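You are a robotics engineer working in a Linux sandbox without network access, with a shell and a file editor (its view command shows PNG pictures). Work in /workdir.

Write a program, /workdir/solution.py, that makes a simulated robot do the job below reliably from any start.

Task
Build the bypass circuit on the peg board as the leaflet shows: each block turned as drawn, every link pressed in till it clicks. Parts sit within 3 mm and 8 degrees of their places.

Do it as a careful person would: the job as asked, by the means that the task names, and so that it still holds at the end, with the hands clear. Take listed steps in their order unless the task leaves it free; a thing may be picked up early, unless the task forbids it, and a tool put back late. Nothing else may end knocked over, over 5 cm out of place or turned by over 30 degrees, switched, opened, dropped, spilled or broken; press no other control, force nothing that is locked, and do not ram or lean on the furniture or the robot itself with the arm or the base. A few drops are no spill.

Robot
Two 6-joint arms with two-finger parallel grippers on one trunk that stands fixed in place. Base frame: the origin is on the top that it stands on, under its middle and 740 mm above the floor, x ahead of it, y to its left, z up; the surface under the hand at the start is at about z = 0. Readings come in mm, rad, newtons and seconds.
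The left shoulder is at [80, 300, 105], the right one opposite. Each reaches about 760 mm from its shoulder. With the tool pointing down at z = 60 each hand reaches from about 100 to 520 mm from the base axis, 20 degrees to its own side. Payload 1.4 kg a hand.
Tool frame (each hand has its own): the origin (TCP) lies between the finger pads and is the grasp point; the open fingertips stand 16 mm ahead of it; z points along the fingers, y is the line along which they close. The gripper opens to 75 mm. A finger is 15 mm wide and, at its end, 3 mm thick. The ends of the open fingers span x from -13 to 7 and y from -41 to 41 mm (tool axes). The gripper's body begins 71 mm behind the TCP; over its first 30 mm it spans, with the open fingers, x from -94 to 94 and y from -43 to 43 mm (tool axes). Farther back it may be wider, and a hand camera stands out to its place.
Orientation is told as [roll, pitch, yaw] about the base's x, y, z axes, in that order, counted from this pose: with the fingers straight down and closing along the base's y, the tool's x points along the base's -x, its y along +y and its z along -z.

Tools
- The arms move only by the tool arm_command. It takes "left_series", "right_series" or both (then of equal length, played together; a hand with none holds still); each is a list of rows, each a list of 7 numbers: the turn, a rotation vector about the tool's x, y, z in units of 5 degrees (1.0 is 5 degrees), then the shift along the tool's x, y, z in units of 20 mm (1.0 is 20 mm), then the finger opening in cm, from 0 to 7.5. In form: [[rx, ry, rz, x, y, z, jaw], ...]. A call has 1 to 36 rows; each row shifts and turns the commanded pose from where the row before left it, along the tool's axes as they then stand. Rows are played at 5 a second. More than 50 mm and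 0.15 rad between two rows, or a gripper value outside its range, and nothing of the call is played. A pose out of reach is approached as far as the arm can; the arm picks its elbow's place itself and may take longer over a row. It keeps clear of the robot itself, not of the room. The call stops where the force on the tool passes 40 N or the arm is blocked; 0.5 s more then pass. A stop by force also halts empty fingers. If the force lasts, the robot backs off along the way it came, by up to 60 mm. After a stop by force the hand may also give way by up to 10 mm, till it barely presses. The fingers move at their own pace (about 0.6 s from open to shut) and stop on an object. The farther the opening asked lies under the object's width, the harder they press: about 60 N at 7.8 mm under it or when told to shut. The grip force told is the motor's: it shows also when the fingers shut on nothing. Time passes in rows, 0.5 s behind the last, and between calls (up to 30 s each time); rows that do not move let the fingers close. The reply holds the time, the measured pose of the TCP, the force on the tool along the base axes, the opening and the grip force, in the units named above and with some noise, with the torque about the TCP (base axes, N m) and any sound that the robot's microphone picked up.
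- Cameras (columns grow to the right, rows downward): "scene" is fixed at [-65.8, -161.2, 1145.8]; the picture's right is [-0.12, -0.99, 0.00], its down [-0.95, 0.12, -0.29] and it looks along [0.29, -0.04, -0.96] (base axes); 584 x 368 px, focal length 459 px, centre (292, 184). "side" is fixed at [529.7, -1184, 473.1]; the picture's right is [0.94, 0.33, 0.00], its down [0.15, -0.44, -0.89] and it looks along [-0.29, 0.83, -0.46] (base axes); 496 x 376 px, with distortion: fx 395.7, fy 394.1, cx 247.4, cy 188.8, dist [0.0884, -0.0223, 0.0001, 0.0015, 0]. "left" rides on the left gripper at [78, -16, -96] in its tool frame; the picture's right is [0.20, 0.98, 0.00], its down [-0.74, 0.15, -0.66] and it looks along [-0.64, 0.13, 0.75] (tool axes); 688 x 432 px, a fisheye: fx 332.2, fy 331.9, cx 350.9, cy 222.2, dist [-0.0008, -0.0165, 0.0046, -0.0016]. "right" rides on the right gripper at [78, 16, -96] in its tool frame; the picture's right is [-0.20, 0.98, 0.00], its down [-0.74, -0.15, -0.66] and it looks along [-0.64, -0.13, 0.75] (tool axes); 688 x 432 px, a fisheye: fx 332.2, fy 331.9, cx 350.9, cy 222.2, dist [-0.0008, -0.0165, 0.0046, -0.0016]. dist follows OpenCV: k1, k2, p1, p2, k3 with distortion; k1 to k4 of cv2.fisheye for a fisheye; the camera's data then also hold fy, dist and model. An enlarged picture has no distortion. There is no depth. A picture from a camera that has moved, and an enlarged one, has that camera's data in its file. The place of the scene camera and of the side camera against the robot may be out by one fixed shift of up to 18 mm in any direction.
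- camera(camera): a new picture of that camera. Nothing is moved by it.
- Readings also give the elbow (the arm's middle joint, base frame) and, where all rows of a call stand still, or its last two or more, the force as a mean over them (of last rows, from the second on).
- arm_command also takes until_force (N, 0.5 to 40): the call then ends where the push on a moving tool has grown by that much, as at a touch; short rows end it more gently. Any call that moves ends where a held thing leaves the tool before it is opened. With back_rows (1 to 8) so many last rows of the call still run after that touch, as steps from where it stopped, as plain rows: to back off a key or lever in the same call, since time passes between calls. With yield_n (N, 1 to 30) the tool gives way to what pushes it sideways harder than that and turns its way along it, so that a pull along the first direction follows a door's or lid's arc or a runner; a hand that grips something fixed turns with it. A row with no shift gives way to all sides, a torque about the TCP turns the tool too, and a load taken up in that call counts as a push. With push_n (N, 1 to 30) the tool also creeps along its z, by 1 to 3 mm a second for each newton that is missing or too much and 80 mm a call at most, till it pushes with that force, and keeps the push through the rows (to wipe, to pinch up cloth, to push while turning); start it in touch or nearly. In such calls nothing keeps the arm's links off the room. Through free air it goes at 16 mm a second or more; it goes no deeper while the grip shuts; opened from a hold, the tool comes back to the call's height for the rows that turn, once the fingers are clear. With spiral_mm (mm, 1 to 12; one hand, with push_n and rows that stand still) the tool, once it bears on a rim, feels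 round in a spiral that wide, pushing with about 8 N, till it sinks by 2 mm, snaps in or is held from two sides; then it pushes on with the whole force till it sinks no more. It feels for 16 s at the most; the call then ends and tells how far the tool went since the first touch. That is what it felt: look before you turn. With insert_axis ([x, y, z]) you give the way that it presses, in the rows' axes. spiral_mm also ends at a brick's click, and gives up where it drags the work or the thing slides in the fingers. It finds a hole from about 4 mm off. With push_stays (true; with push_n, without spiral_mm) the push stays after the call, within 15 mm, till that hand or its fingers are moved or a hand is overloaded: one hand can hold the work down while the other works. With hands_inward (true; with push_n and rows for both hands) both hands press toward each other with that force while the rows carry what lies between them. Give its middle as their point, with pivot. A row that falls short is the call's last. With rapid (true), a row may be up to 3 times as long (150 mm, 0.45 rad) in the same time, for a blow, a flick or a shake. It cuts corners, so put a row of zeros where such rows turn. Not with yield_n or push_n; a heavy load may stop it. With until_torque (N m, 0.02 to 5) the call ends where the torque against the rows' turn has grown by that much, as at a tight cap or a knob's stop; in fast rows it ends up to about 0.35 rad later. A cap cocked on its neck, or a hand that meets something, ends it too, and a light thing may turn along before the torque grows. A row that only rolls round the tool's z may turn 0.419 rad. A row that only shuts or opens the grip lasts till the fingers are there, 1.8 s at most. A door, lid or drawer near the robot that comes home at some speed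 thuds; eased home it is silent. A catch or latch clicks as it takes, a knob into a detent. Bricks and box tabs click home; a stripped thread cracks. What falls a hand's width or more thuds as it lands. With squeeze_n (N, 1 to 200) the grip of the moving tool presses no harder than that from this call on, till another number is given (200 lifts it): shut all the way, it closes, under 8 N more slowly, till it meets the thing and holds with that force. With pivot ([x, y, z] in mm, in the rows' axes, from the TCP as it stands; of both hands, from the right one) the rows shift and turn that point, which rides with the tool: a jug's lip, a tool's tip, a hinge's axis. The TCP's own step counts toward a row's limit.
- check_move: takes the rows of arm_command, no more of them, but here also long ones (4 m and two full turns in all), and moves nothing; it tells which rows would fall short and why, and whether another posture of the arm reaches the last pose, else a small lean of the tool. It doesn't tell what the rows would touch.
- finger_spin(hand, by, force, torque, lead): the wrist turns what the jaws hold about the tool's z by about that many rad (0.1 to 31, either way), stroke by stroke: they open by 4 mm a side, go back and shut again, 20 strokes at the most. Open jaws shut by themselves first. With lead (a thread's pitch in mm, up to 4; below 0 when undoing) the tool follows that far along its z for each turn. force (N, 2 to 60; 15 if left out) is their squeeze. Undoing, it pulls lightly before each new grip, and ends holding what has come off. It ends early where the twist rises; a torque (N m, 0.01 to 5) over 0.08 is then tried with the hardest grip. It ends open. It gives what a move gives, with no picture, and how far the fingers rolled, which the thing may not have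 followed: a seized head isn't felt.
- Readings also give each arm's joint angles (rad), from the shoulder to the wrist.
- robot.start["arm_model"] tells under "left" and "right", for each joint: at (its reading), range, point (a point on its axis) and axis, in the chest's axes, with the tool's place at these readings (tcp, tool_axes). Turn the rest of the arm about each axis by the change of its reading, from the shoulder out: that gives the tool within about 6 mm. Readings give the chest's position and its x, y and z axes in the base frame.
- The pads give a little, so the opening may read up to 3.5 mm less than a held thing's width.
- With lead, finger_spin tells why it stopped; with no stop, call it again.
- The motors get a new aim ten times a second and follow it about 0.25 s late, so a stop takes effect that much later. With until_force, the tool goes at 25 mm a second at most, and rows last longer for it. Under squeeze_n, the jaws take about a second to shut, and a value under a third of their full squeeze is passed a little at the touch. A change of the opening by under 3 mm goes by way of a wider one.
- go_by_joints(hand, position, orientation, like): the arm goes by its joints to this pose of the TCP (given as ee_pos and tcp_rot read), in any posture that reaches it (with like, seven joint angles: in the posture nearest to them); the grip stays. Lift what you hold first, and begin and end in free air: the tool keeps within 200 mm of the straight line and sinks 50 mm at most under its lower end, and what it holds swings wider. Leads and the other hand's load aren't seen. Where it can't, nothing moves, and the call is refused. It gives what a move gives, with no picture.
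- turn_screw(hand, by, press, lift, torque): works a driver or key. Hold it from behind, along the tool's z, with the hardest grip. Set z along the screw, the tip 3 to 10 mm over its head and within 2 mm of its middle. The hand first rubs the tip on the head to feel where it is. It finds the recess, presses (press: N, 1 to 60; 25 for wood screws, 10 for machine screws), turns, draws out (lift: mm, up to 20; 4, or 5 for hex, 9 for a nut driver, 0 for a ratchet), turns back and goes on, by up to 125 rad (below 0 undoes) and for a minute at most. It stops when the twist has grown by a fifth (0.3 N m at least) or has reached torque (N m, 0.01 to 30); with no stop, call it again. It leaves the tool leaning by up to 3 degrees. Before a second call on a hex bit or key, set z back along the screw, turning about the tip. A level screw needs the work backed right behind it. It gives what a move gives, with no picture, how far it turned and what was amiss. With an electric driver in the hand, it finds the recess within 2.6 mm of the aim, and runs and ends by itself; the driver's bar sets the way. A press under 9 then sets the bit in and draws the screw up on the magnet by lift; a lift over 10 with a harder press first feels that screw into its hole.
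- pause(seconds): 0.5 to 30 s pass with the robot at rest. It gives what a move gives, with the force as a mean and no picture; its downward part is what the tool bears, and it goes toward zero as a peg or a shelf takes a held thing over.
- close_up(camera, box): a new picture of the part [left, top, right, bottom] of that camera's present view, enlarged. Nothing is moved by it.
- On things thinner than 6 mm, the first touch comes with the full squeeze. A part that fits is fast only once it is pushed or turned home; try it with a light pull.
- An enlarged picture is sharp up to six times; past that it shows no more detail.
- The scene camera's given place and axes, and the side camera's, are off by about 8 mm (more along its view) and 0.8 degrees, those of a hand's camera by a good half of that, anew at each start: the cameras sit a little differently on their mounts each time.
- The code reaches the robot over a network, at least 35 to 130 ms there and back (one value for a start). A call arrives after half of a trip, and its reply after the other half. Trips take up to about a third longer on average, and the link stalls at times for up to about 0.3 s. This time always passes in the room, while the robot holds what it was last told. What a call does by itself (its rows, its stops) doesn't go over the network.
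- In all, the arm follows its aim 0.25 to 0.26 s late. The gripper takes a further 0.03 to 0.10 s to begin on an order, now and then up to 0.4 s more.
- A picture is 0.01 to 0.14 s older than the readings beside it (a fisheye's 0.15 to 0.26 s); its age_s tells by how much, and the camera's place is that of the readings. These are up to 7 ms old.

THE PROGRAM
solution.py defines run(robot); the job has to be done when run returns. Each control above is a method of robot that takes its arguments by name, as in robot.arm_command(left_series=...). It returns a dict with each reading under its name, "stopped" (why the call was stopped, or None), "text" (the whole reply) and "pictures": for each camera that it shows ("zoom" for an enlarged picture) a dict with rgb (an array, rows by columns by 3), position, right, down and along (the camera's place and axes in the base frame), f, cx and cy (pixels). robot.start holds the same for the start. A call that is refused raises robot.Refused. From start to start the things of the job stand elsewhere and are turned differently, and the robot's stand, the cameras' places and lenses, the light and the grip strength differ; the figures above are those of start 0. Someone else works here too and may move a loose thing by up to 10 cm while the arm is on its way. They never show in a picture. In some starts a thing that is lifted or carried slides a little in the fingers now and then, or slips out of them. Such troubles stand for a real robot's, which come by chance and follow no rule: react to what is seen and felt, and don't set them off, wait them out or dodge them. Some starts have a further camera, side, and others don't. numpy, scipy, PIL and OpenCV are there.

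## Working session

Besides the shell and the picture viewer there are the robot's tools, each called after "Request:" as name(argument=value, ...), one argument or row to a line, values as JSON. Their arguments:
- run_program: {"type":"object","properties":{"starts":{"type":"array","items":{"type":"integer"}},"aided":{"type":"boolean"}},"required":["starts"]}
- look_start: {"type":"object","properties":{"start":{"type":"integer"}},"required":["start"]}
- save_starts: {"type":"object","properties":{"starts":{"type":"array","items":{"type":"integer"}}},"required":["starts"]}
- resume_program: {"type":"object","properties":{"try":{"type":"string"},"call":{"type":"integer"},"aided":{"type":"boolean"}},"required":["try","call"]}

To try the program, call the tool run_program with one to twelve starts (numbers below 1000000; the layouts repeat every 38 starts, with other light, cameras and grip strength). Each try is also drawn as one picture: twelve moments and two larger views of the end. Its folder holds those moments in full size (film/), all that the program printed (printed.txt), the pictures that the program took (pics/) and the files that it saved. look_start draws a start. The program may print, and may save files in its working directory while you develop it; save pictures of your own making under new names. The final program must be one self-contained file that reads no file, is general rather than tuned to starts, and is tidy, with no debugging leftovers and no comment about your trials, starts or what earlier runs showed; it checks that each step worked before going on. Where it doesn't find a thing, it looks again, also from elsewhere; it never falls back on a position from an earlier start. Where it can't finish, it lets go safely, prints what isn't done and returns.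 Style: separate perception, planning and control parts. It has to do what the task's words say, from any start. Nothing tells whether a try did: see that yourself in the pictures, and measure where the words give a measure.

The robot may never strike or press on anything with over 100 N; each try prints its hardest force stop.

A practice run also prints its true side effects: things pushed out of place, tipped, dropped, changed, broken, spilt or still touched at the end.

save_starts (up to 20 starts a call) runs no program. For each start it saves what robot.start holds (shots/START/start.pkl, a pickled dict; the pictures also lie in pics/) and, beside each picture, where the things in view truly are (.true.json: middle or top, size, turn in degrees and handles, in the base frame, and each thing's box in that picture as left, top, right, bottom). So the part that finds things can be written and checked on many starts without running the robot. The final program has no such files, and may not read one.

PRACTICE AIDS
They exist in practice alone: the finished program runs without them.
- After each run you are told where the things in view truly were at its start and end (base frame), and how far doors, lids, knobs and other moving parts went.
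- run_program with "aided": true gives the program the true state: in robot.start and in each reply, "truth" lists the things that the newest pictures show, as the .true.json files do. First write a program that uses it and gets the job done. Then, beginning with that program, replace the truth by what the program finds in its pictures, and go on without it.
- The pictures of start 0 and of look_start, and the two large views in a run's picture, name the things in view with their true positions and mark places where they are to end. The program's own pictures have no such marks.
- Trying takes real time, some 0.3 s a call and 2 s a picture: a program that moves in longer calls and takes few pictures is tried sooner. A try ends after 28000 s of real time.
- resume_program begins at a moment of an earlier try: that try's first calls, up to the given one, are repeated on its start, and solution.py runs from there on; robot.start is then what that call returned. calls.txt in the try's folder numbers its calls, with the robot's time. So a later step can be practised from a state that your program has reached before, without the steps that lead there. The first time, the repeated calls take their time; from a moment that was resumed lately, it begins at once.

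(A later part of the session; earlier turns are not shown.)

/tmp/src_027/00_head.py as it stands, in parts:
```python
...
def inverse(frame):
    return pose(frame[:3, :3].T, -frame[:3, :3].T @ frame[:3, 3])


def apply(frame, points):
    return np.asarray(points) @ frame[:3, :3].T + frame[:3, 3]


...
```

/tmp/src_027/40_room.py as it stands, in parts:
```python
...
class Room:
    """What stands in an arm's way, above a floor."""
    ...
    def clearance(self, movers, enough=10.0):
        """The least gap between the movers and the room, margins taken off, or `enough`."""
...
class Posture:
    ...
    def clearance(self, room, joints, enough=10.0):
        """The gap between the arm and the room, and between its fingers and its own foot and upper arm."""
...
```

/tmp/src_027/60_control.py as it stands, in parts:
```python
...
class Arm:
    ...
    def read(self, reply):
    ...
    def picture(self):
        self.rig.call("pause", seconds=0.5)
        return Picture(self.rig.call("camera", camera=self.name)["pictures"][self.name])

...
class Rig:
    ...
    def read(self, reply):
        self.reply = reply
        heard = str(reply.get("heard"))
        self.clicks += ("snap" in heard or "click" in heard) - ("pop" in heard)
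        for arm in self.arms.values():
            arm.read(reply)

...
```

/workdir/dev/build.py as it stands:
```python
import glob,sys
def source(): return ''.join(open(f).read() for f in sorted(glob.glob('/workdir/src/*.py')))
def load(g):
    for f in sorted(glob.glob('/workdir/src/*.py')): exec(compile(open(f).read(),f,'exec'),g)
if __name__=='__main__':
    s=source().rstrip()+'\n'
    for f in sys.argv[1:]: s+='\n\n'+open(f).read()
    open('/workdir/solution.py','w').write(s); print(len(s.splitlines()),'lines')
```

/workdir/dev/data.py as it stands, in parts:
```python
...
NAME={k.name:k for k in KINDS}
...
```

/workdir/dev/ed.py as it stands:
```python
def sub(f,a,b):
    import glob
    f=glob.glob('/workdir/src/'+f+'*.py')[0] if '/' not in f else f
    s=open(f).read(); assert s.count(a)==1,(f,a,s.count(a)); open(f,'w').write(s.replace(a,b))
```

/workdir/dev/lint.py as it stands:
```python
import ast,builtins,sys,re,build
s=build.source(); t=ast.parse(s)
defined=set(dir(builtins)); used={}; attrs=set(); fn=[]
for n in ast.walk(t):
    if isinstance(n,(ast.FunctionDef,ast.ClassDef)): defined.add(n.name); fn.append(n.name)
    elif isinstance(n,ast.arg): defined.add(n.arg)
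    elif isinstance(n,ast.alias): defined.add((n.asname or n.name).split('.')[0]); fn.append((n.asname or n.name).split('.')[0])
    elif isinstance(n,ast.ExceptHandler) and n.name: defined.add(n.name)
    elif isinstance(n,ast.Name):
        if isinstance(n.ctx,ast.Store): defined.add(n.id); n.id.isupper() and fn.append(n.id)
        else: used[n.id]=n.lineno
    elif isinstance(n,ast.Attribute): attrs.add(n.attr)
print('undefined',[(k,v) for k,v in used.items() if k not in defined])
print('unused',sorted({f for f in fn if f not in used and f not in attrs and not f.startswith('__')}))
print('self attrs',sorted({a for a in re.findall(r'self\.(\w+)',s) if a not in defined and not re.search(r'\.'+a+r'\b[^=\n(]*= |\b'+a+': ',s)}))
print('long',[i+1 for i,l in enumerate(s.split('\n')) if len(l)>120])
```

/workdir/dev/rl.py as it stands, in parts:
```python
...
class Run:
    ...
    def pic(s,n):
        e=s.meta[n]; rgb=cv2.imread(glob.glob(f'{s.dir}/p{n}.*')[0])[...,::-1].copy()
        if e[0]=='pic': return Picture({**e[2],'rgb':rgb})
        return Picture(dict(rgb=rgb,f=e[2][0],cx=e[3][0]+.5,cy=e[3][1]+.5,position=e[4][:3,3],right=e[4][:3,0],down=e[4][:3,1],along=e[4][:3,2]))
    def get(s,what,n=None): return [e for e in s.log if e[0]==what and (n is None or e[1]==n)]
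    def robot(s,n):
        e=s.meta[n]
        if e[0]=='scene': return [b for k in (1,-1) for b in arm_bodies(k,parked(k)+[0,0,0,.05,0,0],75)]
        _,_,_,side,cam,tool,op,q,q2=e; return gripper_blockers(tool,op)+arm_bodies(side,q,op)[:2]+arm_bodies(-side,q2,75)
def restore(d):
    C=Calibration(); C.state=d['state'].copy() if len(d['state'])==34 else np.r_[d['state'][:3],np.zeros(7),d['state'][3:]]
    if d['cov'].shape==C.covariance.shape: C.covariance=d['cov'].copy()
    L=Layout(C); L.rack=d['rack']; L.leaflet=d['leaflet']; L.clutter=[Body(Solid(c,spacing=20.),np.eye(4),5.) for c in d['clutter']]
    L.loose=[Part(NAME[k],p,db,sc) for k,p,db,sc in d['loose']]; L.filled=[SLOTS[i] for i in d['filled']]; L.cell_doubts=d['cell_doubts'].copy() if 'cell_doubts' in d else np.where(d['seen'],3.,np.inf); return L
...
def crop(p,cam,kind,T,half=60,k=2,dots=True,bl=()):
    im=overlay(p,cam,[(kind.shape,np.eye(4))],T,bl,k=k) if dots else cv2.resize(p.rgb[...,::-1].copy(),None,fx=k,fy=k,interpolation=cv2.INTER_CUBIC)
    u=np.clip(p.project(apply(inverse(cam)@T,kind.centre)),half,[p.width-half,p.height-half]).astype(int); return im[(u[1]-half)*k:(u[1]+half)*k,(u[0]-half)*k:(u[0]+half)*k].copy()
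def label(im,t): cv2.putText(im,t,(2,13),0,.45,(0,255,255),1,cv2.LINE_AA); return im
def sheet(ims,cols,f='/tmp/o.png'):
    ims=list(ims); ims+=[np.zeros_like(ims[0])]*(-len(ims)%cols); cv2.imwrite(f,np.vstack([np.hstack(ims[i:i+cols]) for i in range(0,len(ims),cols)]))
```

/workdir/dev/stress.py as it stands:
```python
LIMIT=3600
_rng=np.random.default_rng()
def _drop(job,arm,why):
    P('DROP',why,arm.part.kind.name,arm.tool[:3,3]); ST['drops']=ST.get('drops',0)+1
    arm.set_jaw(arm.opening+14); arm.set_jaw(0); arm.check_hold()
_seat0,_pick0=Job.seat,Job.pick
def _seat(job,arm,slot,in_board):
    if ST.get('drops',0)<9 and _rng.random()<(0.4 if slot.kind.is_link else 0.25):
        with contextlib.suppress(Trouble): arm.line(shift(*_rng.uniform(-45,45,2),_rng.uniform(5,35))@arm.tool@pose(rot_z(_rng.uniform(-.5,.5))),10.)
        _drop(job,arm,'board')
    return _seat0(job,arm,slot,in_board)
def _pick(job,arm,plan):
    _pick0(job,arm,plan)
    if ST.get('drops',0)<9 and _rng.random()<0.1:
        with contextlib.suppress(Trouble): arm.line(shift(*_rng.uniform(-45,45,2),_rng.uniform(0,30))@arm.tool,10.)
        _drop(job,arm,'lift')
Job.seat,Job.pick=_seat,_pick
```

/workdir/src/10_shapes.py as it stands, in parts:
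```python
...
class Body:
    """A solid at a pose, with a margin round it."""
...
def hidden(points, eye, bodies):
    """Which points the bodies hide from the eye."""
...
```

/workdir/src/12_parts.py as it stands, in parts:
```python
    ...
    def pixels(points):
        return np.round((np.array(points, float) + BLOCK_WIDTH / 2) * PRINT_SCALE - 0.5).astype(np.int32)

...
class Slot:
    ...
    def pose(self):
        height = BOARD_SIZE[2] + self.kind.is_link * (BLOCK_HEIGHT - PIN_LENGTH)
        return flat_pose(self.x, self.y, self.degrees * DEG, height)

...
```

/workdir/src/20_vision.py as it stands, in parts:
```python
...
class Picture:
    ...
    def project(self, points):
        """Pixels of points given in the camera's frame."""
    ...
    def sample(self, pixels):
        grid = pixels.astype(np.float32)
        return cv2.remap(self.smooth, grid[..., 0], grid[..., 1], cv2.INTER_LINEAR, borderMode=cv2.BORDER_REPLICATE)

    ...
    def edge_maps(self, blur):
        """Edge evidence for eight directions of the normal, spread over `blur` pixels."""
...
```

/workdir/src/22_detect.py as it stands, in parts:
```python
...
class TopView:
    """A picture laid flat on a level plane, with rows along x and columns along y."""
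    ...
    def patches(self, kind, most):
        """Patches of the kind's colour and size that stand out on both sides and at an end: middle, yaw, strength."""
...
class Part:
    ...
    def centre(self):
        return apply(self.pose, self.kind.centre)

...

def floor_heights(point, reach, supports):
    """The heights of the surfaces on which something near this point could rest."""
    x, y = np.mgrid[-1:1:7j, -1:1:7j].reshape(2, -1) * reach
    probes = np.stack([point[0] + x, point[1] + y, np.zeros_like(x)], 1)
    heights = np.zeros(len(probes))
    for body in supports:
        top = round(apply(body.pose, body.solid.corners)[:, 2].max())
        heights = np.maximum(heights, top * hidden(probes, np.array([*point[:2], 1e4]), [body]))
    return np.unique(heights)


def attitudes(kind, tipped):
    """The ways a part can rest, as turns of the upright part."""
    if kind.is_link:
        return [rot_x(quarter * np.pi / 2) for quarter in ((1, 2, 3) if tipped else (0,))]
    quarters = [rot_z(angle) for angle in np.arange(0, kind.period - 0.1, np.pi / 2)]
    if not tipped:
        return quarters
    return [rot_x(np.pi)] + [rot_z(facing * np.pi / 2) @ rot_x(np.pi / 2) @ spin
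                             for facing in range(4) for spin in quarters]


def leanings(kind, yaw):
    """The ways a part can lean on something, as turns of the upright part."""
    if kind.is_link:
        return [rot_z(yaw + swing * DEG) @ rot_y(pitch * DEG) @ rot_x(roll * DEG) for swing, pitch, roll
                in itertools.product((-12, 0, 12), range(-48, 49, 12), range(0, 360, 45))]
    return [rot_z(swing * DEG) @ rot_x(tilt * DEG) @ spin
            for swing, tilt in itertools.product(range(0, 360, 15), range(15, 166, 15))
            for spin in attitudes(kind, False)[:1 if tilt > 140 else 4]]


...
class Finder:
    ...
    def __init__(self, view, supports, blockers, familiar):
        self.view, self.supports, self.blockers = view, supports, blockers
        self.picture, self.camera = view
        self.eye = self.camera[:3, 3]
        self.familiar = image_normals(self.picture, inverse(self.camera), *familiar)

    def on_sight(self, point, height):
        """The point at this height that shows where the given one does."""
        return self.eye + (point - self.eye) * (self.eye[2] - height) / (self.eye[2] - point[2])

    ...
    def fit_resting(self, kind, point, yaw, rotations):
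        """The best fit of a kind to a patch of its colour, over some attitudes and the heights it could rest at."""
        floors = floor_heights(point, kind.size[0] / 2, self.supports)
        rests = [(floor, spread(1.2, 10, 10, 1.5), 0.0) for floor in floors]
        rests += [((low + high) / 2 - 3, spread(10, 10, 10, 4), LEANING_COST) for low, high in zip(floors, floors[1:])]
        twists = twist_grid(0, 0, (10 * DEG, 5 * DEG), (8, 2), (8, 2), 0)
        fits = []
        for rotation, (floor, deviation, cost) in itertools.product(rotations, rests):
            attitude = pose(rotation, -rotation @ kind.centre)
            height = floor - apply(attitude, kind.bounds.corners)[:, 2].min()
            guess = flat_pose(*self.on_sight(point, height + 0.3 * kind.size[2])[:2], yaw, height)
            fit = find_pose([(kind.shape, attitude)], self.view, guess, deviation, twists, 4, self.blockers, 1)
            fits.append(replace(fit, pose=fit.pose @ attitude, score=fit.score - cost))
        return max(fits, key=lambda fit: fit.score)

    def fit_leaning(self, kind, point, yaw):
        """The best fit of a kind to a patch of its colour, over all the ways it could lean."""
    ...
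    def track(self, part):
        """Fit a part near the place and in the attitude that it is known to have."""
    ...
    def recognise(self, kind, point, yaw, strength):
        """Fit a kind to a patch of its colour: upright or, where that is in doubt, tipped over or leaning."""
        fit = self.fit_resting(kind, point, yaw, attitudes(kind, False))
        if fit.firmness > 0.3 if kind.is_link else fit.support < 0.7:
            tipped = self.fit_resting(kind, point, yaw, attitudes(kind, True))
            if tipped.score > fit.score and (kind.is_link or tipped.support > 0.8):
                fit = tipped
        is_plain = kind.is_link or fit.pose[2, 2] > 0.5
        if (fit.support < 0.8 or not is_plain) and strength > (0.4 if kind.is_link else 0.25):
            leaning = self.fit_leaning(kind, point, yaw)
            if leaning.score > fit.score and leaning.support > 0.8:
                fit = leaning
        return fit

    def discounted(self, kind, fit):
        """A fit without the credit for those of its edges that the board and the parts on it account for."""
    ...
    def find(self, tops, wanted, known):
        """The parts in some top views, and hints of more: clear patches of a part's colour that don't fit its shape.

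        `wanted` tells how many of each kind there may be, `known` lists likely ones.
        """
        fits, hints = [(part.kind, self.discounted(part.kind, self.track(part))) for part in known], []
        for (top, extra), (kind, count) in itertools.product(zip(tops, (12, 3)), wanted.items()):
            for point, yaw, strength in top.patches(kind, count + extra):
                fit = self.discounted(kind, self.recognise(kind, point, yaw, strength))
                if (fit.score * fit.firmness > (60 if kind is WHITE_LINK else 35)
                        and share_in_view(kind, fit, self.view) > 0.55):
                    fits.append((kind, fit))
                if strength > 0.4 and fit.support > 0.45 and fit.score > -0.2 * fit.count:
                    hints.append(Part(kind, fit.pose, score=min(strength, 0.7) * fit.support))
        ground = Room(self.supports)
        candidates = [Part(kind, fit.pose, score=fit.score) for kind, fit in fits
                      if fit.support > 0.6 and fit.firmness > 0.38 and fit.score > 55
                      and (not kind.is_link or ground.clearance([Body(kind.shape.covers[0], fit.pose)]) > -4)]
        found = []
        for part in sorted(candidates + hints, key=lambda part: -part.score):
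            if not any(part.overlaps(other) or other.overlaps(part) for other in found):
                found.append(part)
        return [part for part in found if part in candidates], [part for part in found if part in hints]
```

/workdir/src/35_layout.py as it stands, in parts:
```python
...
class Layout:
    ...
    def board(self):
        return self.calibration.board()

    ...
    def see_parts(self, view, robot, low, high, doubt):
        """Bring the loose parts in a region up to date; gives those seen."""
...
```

View /tmp/o.png

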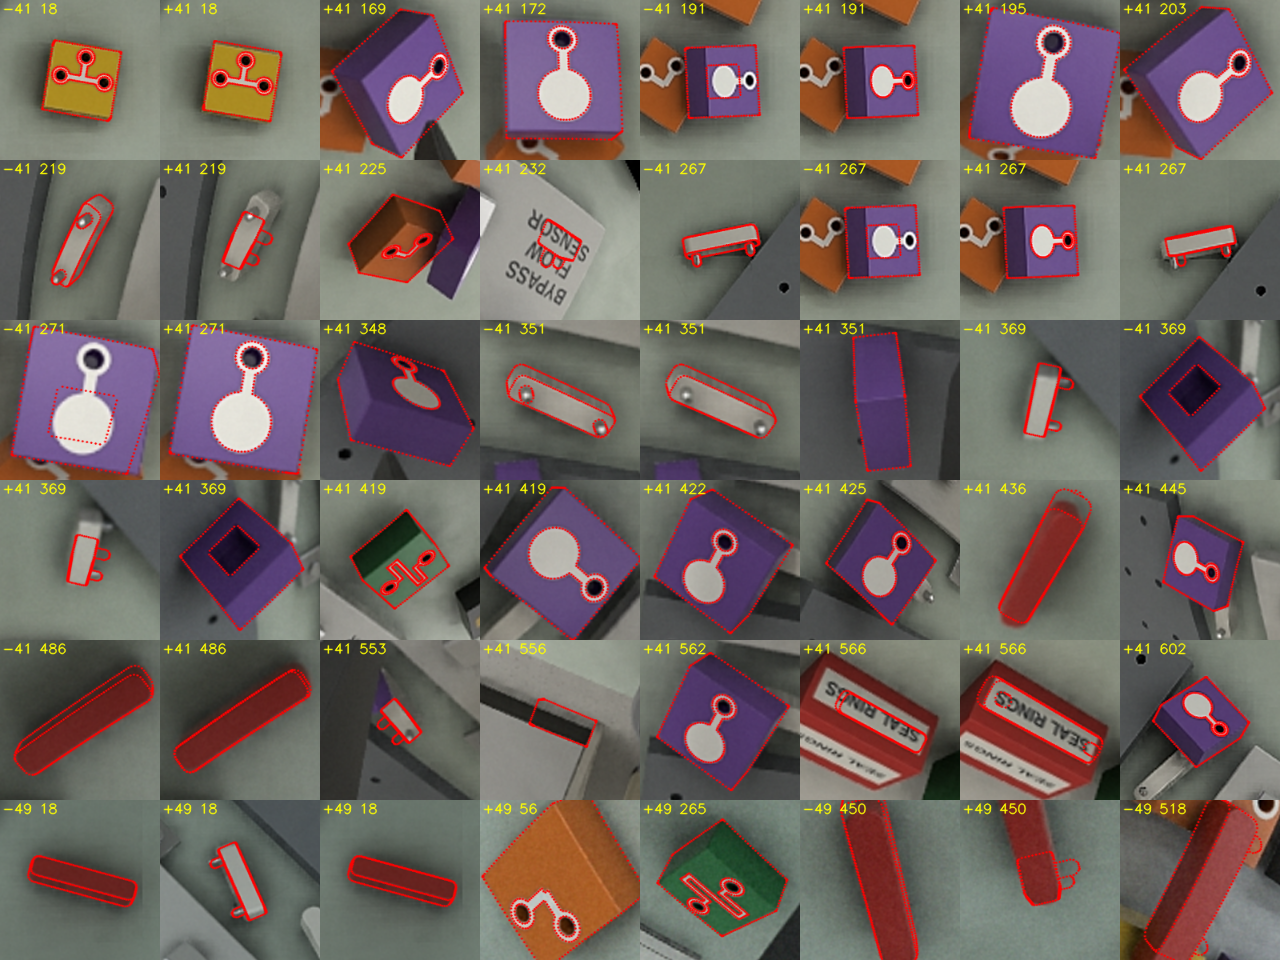

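```bash
cd /workdir/dev; export OMP_NUM_THREADS=1; python3 - <<'EOF'
from ed import sub
sub('22','''        is_plain = kind.is_link or fit.pose[2, 2] > 0.5
        if (fit.support < 0.8 or not is_plain) and strength > (0.4 if kind.is_link else 0.25):
            leaning = self.fit_leaning(kind, point, yaw)
            if leaning.score > fit.score and leaning.support > 0.8:
                fit = leaning
        return fit
''','''        if kind.is_link:
            may_lean = fit.support < 0.7 and strength > 0.4 and len(self.floors(kind, point)) > 1
        else:
            may_lean = (fit.support < 0.7 or fit.pose[2, 2] < 0.5) and strength > 0.25
        if may_lean:
            leaning = self.fit_leaning(kind, point, yaw)
            is_propped = not kind.is_link or self.ground.clearance([Body(kind.bounds, leaning.pose)], 2.0) < 2
            if leaning.score > max(fit.score, 90) and leaning.support > 0.8 and is_propped:
                fit = leaning
        return fit
''')
sub('22','range(-48, 49, 12), range(0, 360, 45))]','range(-36, 37, 12), range(0, 360, 45))]')
sub('22','''def floor_heights(point, reach, supports):
    """The heights of the surfaces on which something near this point could rest."""
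    x, y = np.mgrid[-1:1:7j, -1:1:7j].reshape(2, -1) * reach
    probes = np.stack([point[0] + x, point[1] + y, np.zeros_like(x)], 1)
    heights = np.zeros(len(probes))
    for body in supports:
        top = round(apply(body.pose, body.solid.corners)[:, 2].max())
        heights = np.maximum(heights, top * hidden(probes, np.array([*point[:2], 1e4]), [body]))
    return np.unique(heights)


''','')
sub('22','''    def on_sight(self''','''    def floors(self, kind, point):
        """The heights of the surfaces on which a part near this point could rest."""
        x, y = np.mgrid[-1:1:7j, -1:1:7j].reshape(2, -1) * kind.size[0] / 2
        probes = np.stack([point[0] + x, point[1] + y, np.zeros_like(x)], 1)
        heights = np.zeros(len(probes))
        for body in self.ground.bodies:
            top = round(apply(body.pose, body.solid.corners)[:, 2].max())
            heights = np.maximum(heights, top * hidden(probes, np.array([*point[:2], 1e4]), [body]))
        return np.unique(heights)

    def on_sight(self''')
s=open('/workdir/src/22_detect.py').read()
s=s.replace('floor_heights(point, kind.size[0] / 2, self.supports)','self.floors(kind, point)').replace('self.view, self.supports, self.blockers = view, supports, blockers','self.view, self.ground, self.blockers = view, Room(supports), blockers').replace('        ground = Room(self.supports)\n','').replace('or ground.clearance','or self.ground.clearance')
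open('/workdir/src/22_detect.py','w').write(s)
EOF
cat > t4.py <<'EOF'
from rl import *
import cProfile,pstats
r=Run('027_start41'); pr=cProfile.Profile()
for _,n,cam,low,high,snap,doubt in r.get('before'):
    if n in(191,219,232,351,436,486,553):
        L=restore(snap); p=r.pic(n); rb=r.robot(n); t=time.time(); pr.runcall(L.see_parts,(p,cam),rb,low,high,doubt); print(n,round(time.time()-t,1))
pstats.Stats(pr).sort_stats('cumtime').print_stats(22)
EOF
python3 t4.py | cut -c1-130 | grep -v '^$'
```

```text
191 30.4
219 18.6
232 13.0
351 12.9
436 3.8
486 4.7
553 15.3
         13238606 function calls (13238580 primitive calls) in 98.701 seconds
   Ordered by: cumulative time
   List reduced from 315 to 22 due to restriction <22>
   ncalls  tottime  percall  cumtime  percall filename:lineno(function)
        7    0.003    0.000   98.704   14.101 /workdir/src/35_layout.py:214(see_parts)
        7    0.007    0.001   97.952   13.993 /workdir/src/22_detect.py:237(find)
      200    0.019    0.000   75.867    0.379 /workdir/src/22_detect.py:210(recognise)
     1517    0.033    0.000   59.350    0.039 /workdir/src/20_vision.py:205(find_pose)
      318    0.062    0.000   51.537    0.162 /workdir/src/22_detect.py:166(fit_resting)
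     1517    2.967    0.002   42.025    0.028 /workdir/src/20_vision.py:173(search_poses)
    24838    2.513    0.000   27.325    0.001 /workdir/src/20_vision.py:116(image_normals)
     2142    3.065    0.001   25.744    0.012 /workdir/src/20_vision.py:123(fit_pose)
       59    1.918    0.033   25.526    0.433 /workdir/src/22_detect.py:181(fit_leaning)
    72223   11.331    0.000   18.579    0.000 /workdir/src/20_vision.py:19(project)
    17616    4.257    0.000   18.419    0.001 /workdir/src/20_vision.py:166(edge_evidence)
  1191933   17.449    0.000   17.449    0.000 {method 'reduce' of 'numpy.ufunc' objects}
     3596    0.021    0.000   17.298    0.005 {built-in method builtins.max}
     3069    0.018    0.000   17.276    0.006 /workdir/src/20_vision.py:207(<genexpr>)
     8504    0.505    0.000   13.963    0.002 /workdir/src/20_vision.py:98(visible_outline)
       72    0.412    0.006   11.936    0.166 /workdir/src/22_detect.py:53(patches)
     5184    0.060    0.000   10.734    0.002 /workdir/src/22_detect.py:65(<genexpr>)
    26168    3.690    0.000   10.714    0.000 /workdir/src/20_vision.py:28(contains)
     4320   10.597    0.002   10.597    0.002 {filter2D}
       35    0.002    0.000    9.735    0.278 /workdir/src/22_detect.py:200(track)
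    24860    1.442    0.000    9.555    0.000 /workdir/src/10_shapes.py:107(outline)
```

```bash
cd /workdir/dev; export OMP_NUM_THREADS=1; python3 - <<'EOF'
from ed import sub
sub('00','''def unit(vectors):
    return vectors / (np.linalg.norm(vectors, axis=-1, keepdims=True) + 1e-12)
''','''def lengths(vectors):
    return np.sqrt(np.einsum("...i,...i", vectors, vectors))


def unit(vectors):
    return vectors / (lengths(vectors)[..., None] + 1e-12)
''')
sub('20','''        radius = np.linalg.norm(points[..., :2], axis=-1, keepdims=True) + 1e-9
        angle = np.minimum(np.arctan2(radius, points[..., 2:]), 1.5)
        bent = angle * np.polyval([*self.fisheye[::-1], 1.0], angle * angle)
        return points[..., :2] * bent / radius * self.focal + self.centre

    def contains(self, pixels, border=3):
        inside = np.all((pixels > border) & (pixels < [self.width - 1 - border, self.height - 1 - border]), -1)
        if self.fisheye is not None:
            inside &= np.linalg.norm((pixels - self.centre) / self.focal, axis=-1) < 1.0
        return inside
''','''        x, y, z = points[..., 0], points[..., 1], points[..., 2]
        radius = np.sqrt(x * x + y * y) + 1e-9
        angle = np.minimum(np.arctan2(radius, z), 1.5)
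        square, (k1, k2, k3, k4) = angle * angle, self.fisheye
        scale = angle * (1 + square * (k1 + square * (k2 + square * (k3 + square * k4)))) / radius
        return np.stack([x * scale * self.focal[0] + self.centre[0], y * scale * self.focal[1] + self.centre[1]], -1)

    def contains(self, pixels, border=3):
        u, v = pixels[..., 0], pixels[..., 1]
        inside = (u > border) & (v > border) & (u < self.width - 1 - border) & (v < self.height - 1 - border)
        if self.fisheye is not None:
            inside &= (u - self.centre[0]) ** 2 + (v - self.centre[1]) ** 2 < self.focal[0] ** 2
        return inside
''')
sub('20','''    cells = np.clip(np.round(pixels), 0, [picture.width - 1, picture.height - 1]).astype(int)
    return np.where(picture.contains(pixels), picture.edge_maps(blur)[bins, cells[..., 1], cells[..., 0]], 0.15).mean(-1)
''','''    cells = (pixels + 0.5).astype(int)
    evidence = picture.edge_maps(blur).take((bins * picture.height + cells[..., 1]) * picture.width + cells[..., 0],
                                            mode="clip")
    return np.where(picture.contains(pixels), evidence, 0.15).mean(-1)
''')
sub('20','scores[np.linalg.norm(probes - probes[top], axis=-1).max(1)','scores[lengths(probes - probes[top]).max(1)')
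sub('10','''        a = np.sum(sight * self.normal_a, 1) > 0
        b = np.sum(sight * self.normal_b, 1) > 0
''','''        a, b = (np.einsum("ij,ij->i", sight, normals) > 0 for normals in (self.normal_a, self.normal_b))
''')
sub('22','''        fits, hints = [(part.kind, self.discounted(part.kind, self.track(part))) for part in known], []
        for (top, extra), (kind, count) in itertools.product(zip(tops, (12, 3)), wanted.items()):
            for point, yaw, strength in top.patches(kind, count + extra):
                fit = self.discounted(kind, self.recognise(kind, point, yaw, strength))
''','''        fits, hints = [(part.kind, self.discounted(part.kind, self.track(part))) for part in known], []
        for (top, extra), (kind, count) in itertools.product(zip(tops, (12, 3)), wanted.items()):
            for point, yaw, strength in top.patches(kind, count + extra):
                settled = [Body(other.bounds, fit.pose, -2.0) for other, fit in fits
                           if not other.is_link and fit.support > 0.85 and fit.score > 160]
                if hidden(self.on_sight(point, 0.0)[None], self.eye, settled)[0]:
                    continue
                fit = self.discounted(kind, self.recognise(kind, point, yaw, strength))
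''')
sub('35','''        over_board = np.maximum(low, self.board[:2, 3] - 140), np.minimum(high, self.board[:2, 3] + 140)
        if self.filled and np.all(over_board[1] - over_board[0] > 60):
            tops.append(TopView(view, *over_board, 36.0, screens))
''','''        if places := [(self.board @ slot.pose)[:2, 3] for slot in self.filled]:
            over_blocks = np.maximum(low, np.min(places, 0) - 55), np.minimum(high, np.max(places, 0) + 55)
            if np.all(over_blocks[1] - over_blocks[0] > 60):
                tops.append(TopView(view, *over_blocks, 36.0, screens))
''')
EOF
python3 t4.py | cut -c1-130 | grep -v '^$'
```

```text
191 23.1
219 8.0
232 8.5
351 7.8
436 3.0
486 3.4
553 7.5
         10268395 function calls (10268369 primitive calls) in 61.233 seconds
   Ordered by: cumulative time
   List reduced from 320 to 22 due to restriction <22>
   ncalls  tottime  percall  cumtime  percall filename:lineno(function)
        7    0.004    0.001   61.236    8.748 /workdir/src/35_layout.py:214(see_parts)
        7    0.010    0.001   60.561    8.652 /workdir/src/22_detect.py:237(find)
      175    0.015    0.000   42.293    0.242 /workdir/src/22_detect.py:210(recognise)
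     1327    0.025    0.000   35.583    0.027 /workdir/src/20_vision.py:210(find_pose)
      282    0.054    0.000   29.971    0.106 /workdir/src/22_detect.py:166(fit_resting)
     1327    2.555    0.002   21.187    0.016 /workdir/src/20_vision.py:178(search_poses)
     1782    2.458    0.001   19.779    0.011 /workdir/src/20_vision.py:126(fit_pose)
     3152    0.017    0.000   14.377    0.005 {built-in method builtins.max}
     2689    0.018    0.000   14.359    0.005 /workdir/src/20_vision.py:212(<genexpr>)
    20225    2.181    0.000   13.618    0.001 /workdir/src/20_vision.py:119(image_normals)
       42    1.444    0.034   13.194    0.314 /workdir/src/22_detect.py:181(fit_leaning)
       72    0.409    0.006   10.778    0.150 /workdir/src/22_detect.py:53(patches)
     7078    0.414    0.000   10.701    0.002 /workdir/src/20_vision.py:101(visible_outline)
     5184    0.059    0.000    9.612    0.002 /workdir/src/22_detect.py:65(<genexpr>)
     4320    9.479    0.002    9.479    0.002 {filter2D}
    20701    3.149    0.000    7.293    0.000 /workdir/src/10_shapes.py:76(hidden)
       35    0.002    0.000    7.107    0.203 /workdir/src/22_detect.py:200(track)
    59106    6.333    0.000    7.012    0.000 /workdir/src/20_vision.py:19(project)
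    20233    1.048    0.000    6.152    0.000 /workdir/src/10_shapes.py:106(outline)
    14264    2.567    0.000    5.700    0.000 /workdir/src/20_vision.py:169(edge_evidence)
   510739    4.940    0.000    5.026    0.000 /workdir/src/00_head.py:75(apply)
    78454    3.190    0.000    4.608    0.000 /workdir/src/10_shapes.py:34(hides)
```

```bash
cd /workdir/dev; export OMP_NUM_THREADS=1; python3 build.py trace.py stress.py; python3 lint.py | head -30; python3 reparts.py 027_start41 1 169 219 232 351 369 436 486 553 566 | cut -c5-110; python3 plansim.py 3 2>&1 | tail -8 | cut -c1-200
```

```text
2614 lines
undefined []
unused ['KINDS', 'run']
self attrs []
long [399, 524, 1266, 1434, 1740, 2051]
start41 169   + out(420,397,19 lie 127 s187) t38 true d7 z19 t38
start41 232   + sho(271,220,28 lie 91 s147) t91 true d153 z9 t0
start41 351   + out(289,-52,31 lie 109 s115) t90 true d8 z32 t90
start41 369   - out(286,-51,32 lie 126 s0) t90 true d11 z32 t90
start41 369   + out(289,-49,30 lie 108 s122) t90 true d8 z32 t90
arts; time hand 5.2 max 7.6 scene []
3 20 5s/1s L L(2) L L(2) L L L L L L R R(2) R(2) L(2) L L R L(2) LH^164^185>L RH^175^151>L 
```

```bash
cd /workdir/dev; export OMP_NUM_THREADS=1; cat > t4.py <<'EOF'
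from rl import *
import os
out=[]
def even(p,cam,k,T,bl):
    pts=apply(T,k.centre+np.mgrid[-1:1:15j,-1:1:3j,-1:1:3j].reshape(3,-1).T*(k.size[0]/2-11,2,2))
    pts=pts[~hidden(pts,cam[:3,3],bl)]
    if len(pts)<5: return 1
    v=p.sample(p.project(apply(inverse(cam),pts))[None])[0].max(1); a,b=np.percentile(v,[10,90]); return a/b
for d in sorted(glob.glob('/workdir/runs/02[5-7]*')):
    if not os.path.exists(d+'/log.pkl'): continue
    r=Run(d[14:])
    for _,n,cam,P in r.get('parts'):
        if not any(NAME[k].is_link for k,T in P): continue
        p=r.pic(n); bl=r.robot(n)
        for kn,T in P:
            k=NAME[kn]
            if k.is_link:
                v=even(p,cam,k,T,bl); out.append((v,label(cv2.resize(crop(p,cam,k,T,40,2),(130,130)),f'{d[23:]} {n} {v:.2f}') if v<.7 else None))
v=np.array([o[0] for o in out]); print(len(v),np.percentile(v,[.5,1,2,5,10,50])); out.sort(key=lambda o:o[0]); sheet([o[1] for o in out[:40] if o[1] is not None],10)
r=Run('027_start41'); e=r.get('before',232)[0]; L=restore(e[5]); p=r.pic(232)
print([even(p,e[2],q.kind,q.pose,[]) for q in L.see_parts((p,e[2]),r.robot(232),*e[3:5],.5) if q.kind.is_link])
EOF
python3 t4.py
```

```text
718 [0.43 0.48 0.51 0.6  0.76 0.96]
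[np.float64(0.6947040560271716), np.float64(0.8287278602705984)]
```

View /tmp/o.png

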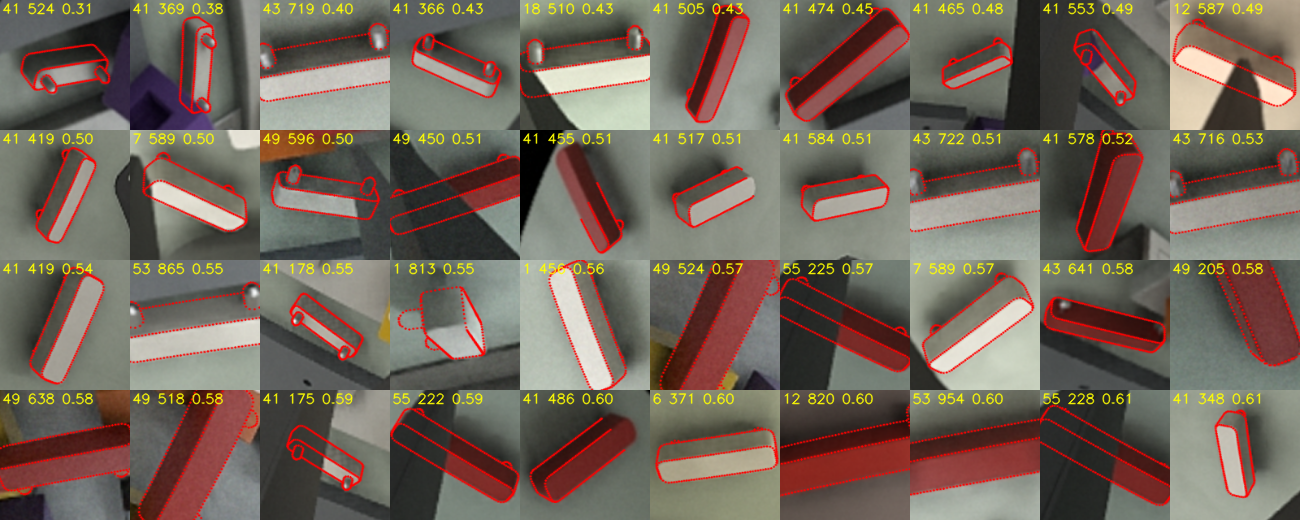

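Request:
run_program(
  starts=[79,87,38,45],
  aided=true,
)

```text
start 79: the program ran to its end; ended at 2827 s after 1464 calls; force stops 0; side effects: none; picture: runs/028_start79/film.png
truly, at the start (base frame, mm): inlet block middle [408.0, 538.0, 9.0], turned -158.0 degrees; outlet block middle [436.0, 438.0, 9.0], turned 149.0 degrees; tee block middle [295.0, 341.0, 9.0], turned 25.0 degrees; tee block middle [595.0, 405.0, 9.0], turned -67.0 degrees; coil block middle [221.0, 192.0, 9.0], turned -2.0 degrees; sensor block middle [199.0, 290.0, 9.0], turned 75.0 degrees; elbow block middle [448.0, 372.0, 9.0], turned -177.0 degrees; elbow block middle [225.0, 409.0, 9.0], turned -30.0 degrees; elbow block middle [265.0, 488.0, 9.0], turned -115.0 degrees; elbow block middle [375.0, 370.0, 9.0], turned -170.0 degrees; short link middle [305.0, -4.0, 9.0], turned -15.0 degrees; short link middle [300.0, -224.0, 6.0], turned -43.0 degrees; short link middle [151.0, 85.0, 9.0], turned -158.0 degrees; short link middle [165.0, -51.0, 9.0], turned -38.0 degrees; short link middle [206.0, -262.0, 9.0], turned 134.0 degrees; short link middle [128.0, 166.0, 9.0], turned 28.0 degrees
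truly, at the end (base frame, mm): inlet block middle [360.0, 240.0, 21.0], turned -90.0 degrees; outlet block middle [360.0, 120.0, 21.0], turned -91.0 degrees; tee block middle [360.0, 60.0, 21.0], turned -90.0 degrees; tee block middle [360.0, 180.0, 21.0], turned -90.0 degrees; coil block middle [432.0, 120.0, 21.0], turned 90.0 degrees; sensor block middle [288.0, 120.0, 21.0], turned -90.0 degrees; elbow block middle [432.0, 60.0, 21.0], turned 90.0 degrees; elbow block middle [288.0, 180.0, 21.0], turned -90.0 degrees; elbow block middle [288.0, 60.0, 21.0], turned 0.0 degrees; elbow block middle [432.0, 180.0, 21.0], turned 180.0 degrees; short link middle [288.0, 150.0, 32.0], turned 90.0 degrees; short link middle [432.0, 90.0, 32.0], turned 89.0 degrees; short link middle [360.0, 90.0, 32.0], turned -90.0 degrees; short link middle [288.0, 90.0, 32.0], turned -90.0 degrees; short link middle [360.0, 210.0, 32.0], turned 90.0 degrees; short link middle [432.0, 150.0, 32.0], turned -90.0 degrees
Trouble: the tee block slipped in the left hand.
Trouble: the tee block slipped in the left hand.
Trouble: the outlet block slipped in the left hand.
Trouble: the elbow block slipped in the left hand.
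Trouble: the short link slipped in the left hand.
Trouble: the short link isn't where it was.
Trouble: the long link slipped in the right hand.
Trouble: the long link slipped in the left hand.
Trouble: the short link slipped in the left hand.
Trouble: the short link isn't where it was.
Trouble: the right hand met something on its way.
Trouble: the right hand met something on its way.
Trouble: the short link slipped in the left hand.
Trouble: the right hand met something on its way.
Trouble: the right hand met something on its way.
Trouble: the left hand met something on its way.
Trouble: the left hand met something on its way.
Trouble: the left hand met something on its way.
Trouble: the left hand met something on its way.
The circuit is built.

start 87: the program ran to its end; ended at 2143 s after 1294 calls; force stops 0; side effects: none; picture: runs/028_start87/film.png
truly, at the start (base frame, mm): inlet block middle [294.0, 52.0, 9.0], turned 12.0 degrees; outlet block middle [93.0, -46.0, 9.0], turned -145.0 degrees; tee block middle [434.0, 158.0, 9.0], turned -159.0 degrees; tee block middle [207.0, 37.0, 9.0], turned 118.0 degrees; coil block middle [458.0, -76.0, 9.0], turned 163.0 degrees; sensor block middle [492.0, 11.0, 9.0], turned -68.0 degrees; elbow block middle [210.0, -229.0, 9.0], turned -62.0 degrees; elbow block middle [244.0, -60.0, 9.0], turned -68.0 degrees; elbow block middle [332.0, -34.0, 9.0], turned -124.0 degrees; elbow block middle [97.0, 37.0, 9.0], turned -85.0 degrees; short link middle [616.0, -570.0, 9.0], turned -172.0 degrees; short link middle [244.0, -406.0, 9.0], turned -16.0 degrees; short link middle [177.0, -516.0, 9.0], turned -135.0 degrees; short link middle [393.0, -410.0, 9.0], turned 26.0 degrees; short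 link middle [484.0, -407.0, 9.0], turned -119.0 degrees; short link middle [308.0, -397.0, 6.0], turned -21.0 degrees
truly, at the end (base frame, mm): inlet block middle [360.0, -160.0, 21.0], turned -90.0 degrees; outlet block middle [360.0, -280.0, 21.0], turned -90.0 degrees; tee block middle [360.0, -220.0, 21.0], turned -90.0 degrees; tee block middle [360.0, -340.0, 21.0], turned -90.0 degrees; coil block middle [432.0, -280.0, 21.0], turned 90.0 degrees; sensor block middle [288.0, -280.0, 21.0], turned -90.0 degrees; elbow block middle [288.0, -340.0, 21.0], turned 0.0 degrees; elbow block middle [432.0, -340.0, 21.0], turned 90.0 degrees; elbow block middle [432.0, -220.0, 21.0], turned -180.0 degrees; elbow block middle [288.0, -220.0, 21.0], turned -90.0 degrees; short link middle [432.0, -310.0, 32.0], turned 90.0 degrees; short link middle [432.0, -250.0, 32.0], turned -89.0 degrees; short link middle [360.0, -190.0, 32.0], turned 90.0 degrees; short link middle [360.0, -310.0, 32.0], turned -89.0 degrees; short link middle [288.0, -250.0, 32.0], turned 90.0 degrees; short link middle [288.0, -310.0, 32.0], turned 90.0 degrees
Trouble: the inlet block slipped in the right hand.
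Trouble: the tee block slipped in the right hand.
Trouble: the tee block slipped in the right hand.
Trouble: the tee block slipped in the right hand.
Trouble: the elbow block slipped in the right hand.
Trouble: the long link slipped in the right hand.
Trouble: the short link slipped in the right hand.
Trouble: the long link slipped in the right hand.
Trouble: the long link slipped in the right hand.
The circuit is built.

start 38: the program ran to its end; ended at 2472 s after 1436 calls; force stops 0; side effects: none; picture: runs/028_start38/film.png
truly, at the start (base frame, mm): inlet block middle [158.0, -191.0, 9.0], turned 112.0 degrees; outlet block middle [419.0, -124.0, 9.0], turned 172.0 degrees; tee block middle [184.0, -113.0, 9.0], turned -72.0 degrees; tee block middle [167.0, -288.0, 9.0], turned -168.0 degrees; coil block middle [421.0, 80.0, 9.0], turned 106.0 degrees; sensor block middle [333.0, 46.0, 9.0], turned -89.0 degrees; elbow block middle [19.0, -159.0, 9.0], turned -114.0 degrees; elbow block middle [339.0, -138.0, 9.0], turned 48.0 degrees; elbow block middle [253.0, -152.0, 9.0], turned -90.0 degrees; elbow block middle [497.0, 17.0, 9.0], turned -180.0 degrees; short link middle [307.0, -786.0, 9.0], turned 144.0 degrees; short link middle [490.0, -545.0, 9.0], turned -136.0 degrees; short link middle [226.0, -477.0, 9.0], turned 64.0 degrees; short link middle [57.0, -625.0, 9.0], turned -7.0 degrees; short link middle [568.0, -589.0, 9.0], turned 80.0 degrees; short link middle [427.0, -765.0, 9.0], turned -130.0 degrees
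truly, at the end (base frame, mm): inlet block middle [360.0, -260.0, 21.0], turned -90.0 degrees; outlet block middle [360.0, -380.0, 21.0], turned -90.0 degrees; tee block middle [360.0, -320.0, 21.0], turned -92.0 degrees; tee block middle [360.0, -440.0, 21.0], turned -90.0 degrees; coil block middle [432.0, -380.0, 21.0], turned 90.0 degrees; sensor block middle [288.0, -380.0, 21.0], turned -90.0 degrees; elbow block middle [288.0, -320.0, 21.0], turned -90.0 degrees; elbow block middle [288.0, -440.0, 21.0], turned 0.0 degrees; elbow block middle [432.0, -320.0, 21.0], turned -180.0 degrees; elbow block middle [432.0, -440.0, 21.0], turned 90.0 degrees; short link middle [288.0, -350.0, 32.0], turned 90.0 degrees; short link middle [386.0, -357.0, 21.0], turned -89.0 degrees; short link middle [288.0, -410.0, 32.0], turned 90.0 degrees; short link middle [360.0, -410.0, 32.0], turned 90.0 degrees; short link middle [432.0, -350.0, 32.0], turned -90.0 degrees; short link middle [432.0, -410.0, 32.0], turned 90.0 degrees
Trouble: the outlet block isn't where it was.
Trouble: the outlet block slipped in the right hand.
Trouble: the elbow block slipped in the right hand.
Trouble: the right arm has no free way.
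Trouble: the right arm has no free way.
Trouble: the right arm has no free way.
Trouble: the right arm has no free way.
Trouble: the right arm fell short.
Trouble: the right arm fell short.
Trouble: the short link slipped in the right hand.
Trouble: the short link slipped in the right hand.
Trouble: the right hand didn't get the short link.
Trouble: the long link slipped in the right hand.
Trouble: the short link slipped in the right hand.
Trouble: the short link slipped in the right hand.
Trouble: the right hand met something on its way.
Trouble: the right hand didn't get the short link.
Trouble: the short link isn't where it was.
Trouble: the short link isn't where it was.
Trouble: the short link isn't where it was.
Trouble: the right hand met something on its way.
Trouble: the short link isn't where it was.
Trouble: the short link isn't where it was.
Trouble: the short link isn't where it was.
Trouble: the right arm has no free way.
Trouble: the right arm has no free way.
Trouble: the right arm has no free way.
Trouble: the right arm has no free way.
Trouble: the right arm has no free way.
Trouble: the right arm has no free way.
Trouble: the right arm has no free way.
Trouble: the right arm has no free way.
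Trouble: the right arm has no free way.
Trouble: the right arm has no free way.
Trouble: the right arm has no free way.
Trouble: the right arm has no free way.
Trouble: the right arm has no free way.
Trouble: the right arm has no free way.
Trouble: the right arm has no free way.
Not done: short link at (0, 60) on the board.

start 45: the program ran to its end; ended at 2316 s after 1385 calls; force stops 0; side effects: none; picture: runs/028_start45/film.png
truly, at the start (base frame, mm): inlet block middle [151.0, 14.0, 9.0], turned -92.0 degrees; outlet block middle [332.0, 175.0, 9.0], turned -170.0 degrees; tee block middle [201.0, 474.0, 9.0], turned 42.0 degrees; tee block middle [535.0, 293.0, 9.0], turned -56.0 degrees; coil block middle [284.0, 251.0, 9.0], turned 98.0 degrees; sensor block middle [315.0, 379.0, 9.0], turned -53.0 degrees; elbow block middle [187.0, 220.0, 9.0], turned 7.0 degrees; elbow block middle [392.0, 299.0, 9.0], turned -83.0 degrees; elbow block middle [419.0, 162.0, 9.0], turned 13.0 degrees; elbow block middle [347.0, 477.0, 9.0], turned -147.0 degrees; short link middle [253.0, -158.0, 9.0], turned -143.0 degrees; short link middle [116.0, -96.0, 9.0], turned -31.0 degrees; short link middle [45.0, -141.0, 9.0], turned -77.0 degrees; short link middle [85.0, -46.0, 9.0], turned -176.0 degrees; short link middle [228.0, -397.0, 9.0], turned 20.0 degrees; short link middle [330.0, -434.0, 9.0], turned -111.0 degrees
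truly, at the end (base frame, mm): inlet block middle [310.0, 90.0, 21.0], turned -90.0 degrees; outlet block middle [310.0, -30.0, 21.0], turned -90.0 degrees; tee block middle [310.0, 30.0, 21.0], turned -90.0 degrees; tee block middle [310.0, -90.0, 21.0], turned -90.0 degrees; coil block middle [382.0, -30.0, 21.0], turned 90.0 degrees; sensor block middle [238.0, -30.0, 21.0], turned -90.0 degrees; elbow block middle [238.0, 30.0, 21.0], turned -90.0 degrees; elbow block middle [382.0, 30.0, 21.0], turned -180.0 degrees; elbow block middle [382.0, -90.0, 21.0], turned 90.0 degrees; elbow block middle [238.0, -90.0, 21.0], turned 0.0 degrees; short link middle [238.0, -60.0, 32.0], turned -90.0 degrees; short link middle [310.0, -60.0, 32.0], turned -90.0 degrees; short link middle [382.0, -60.0, 32.0], turned -90.0 degrees; short link middle [382.0, 0.0, 32.0], turned 90.0 degrees; short link middle [238.0, 0.0, 32.0], turned 90.0 degrees; short link middle [310.0, 60.0, 32.0], turned 90.0 degrees
Trouble: the tee block slipped in the left hand.
Trouble: the outlet block slipped in the left hand.
Trouble: the elbow block slipped in the left hand.
Trouble: the elbow block slipped in the left hand.
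Trouble: the elbow block slipped in the right hand.
Trouble: the elbow block slipped in the left hand.
Trouble: the short link slipped in the right hand.
Trouble: the short link slipped in the left hand.
Trouble: the long link slipped in the right hand.
Trouble: the short link at (0, -60) on the board didn't go in.
Trouble: the short link isn't where it was.
The circuit is built.
```

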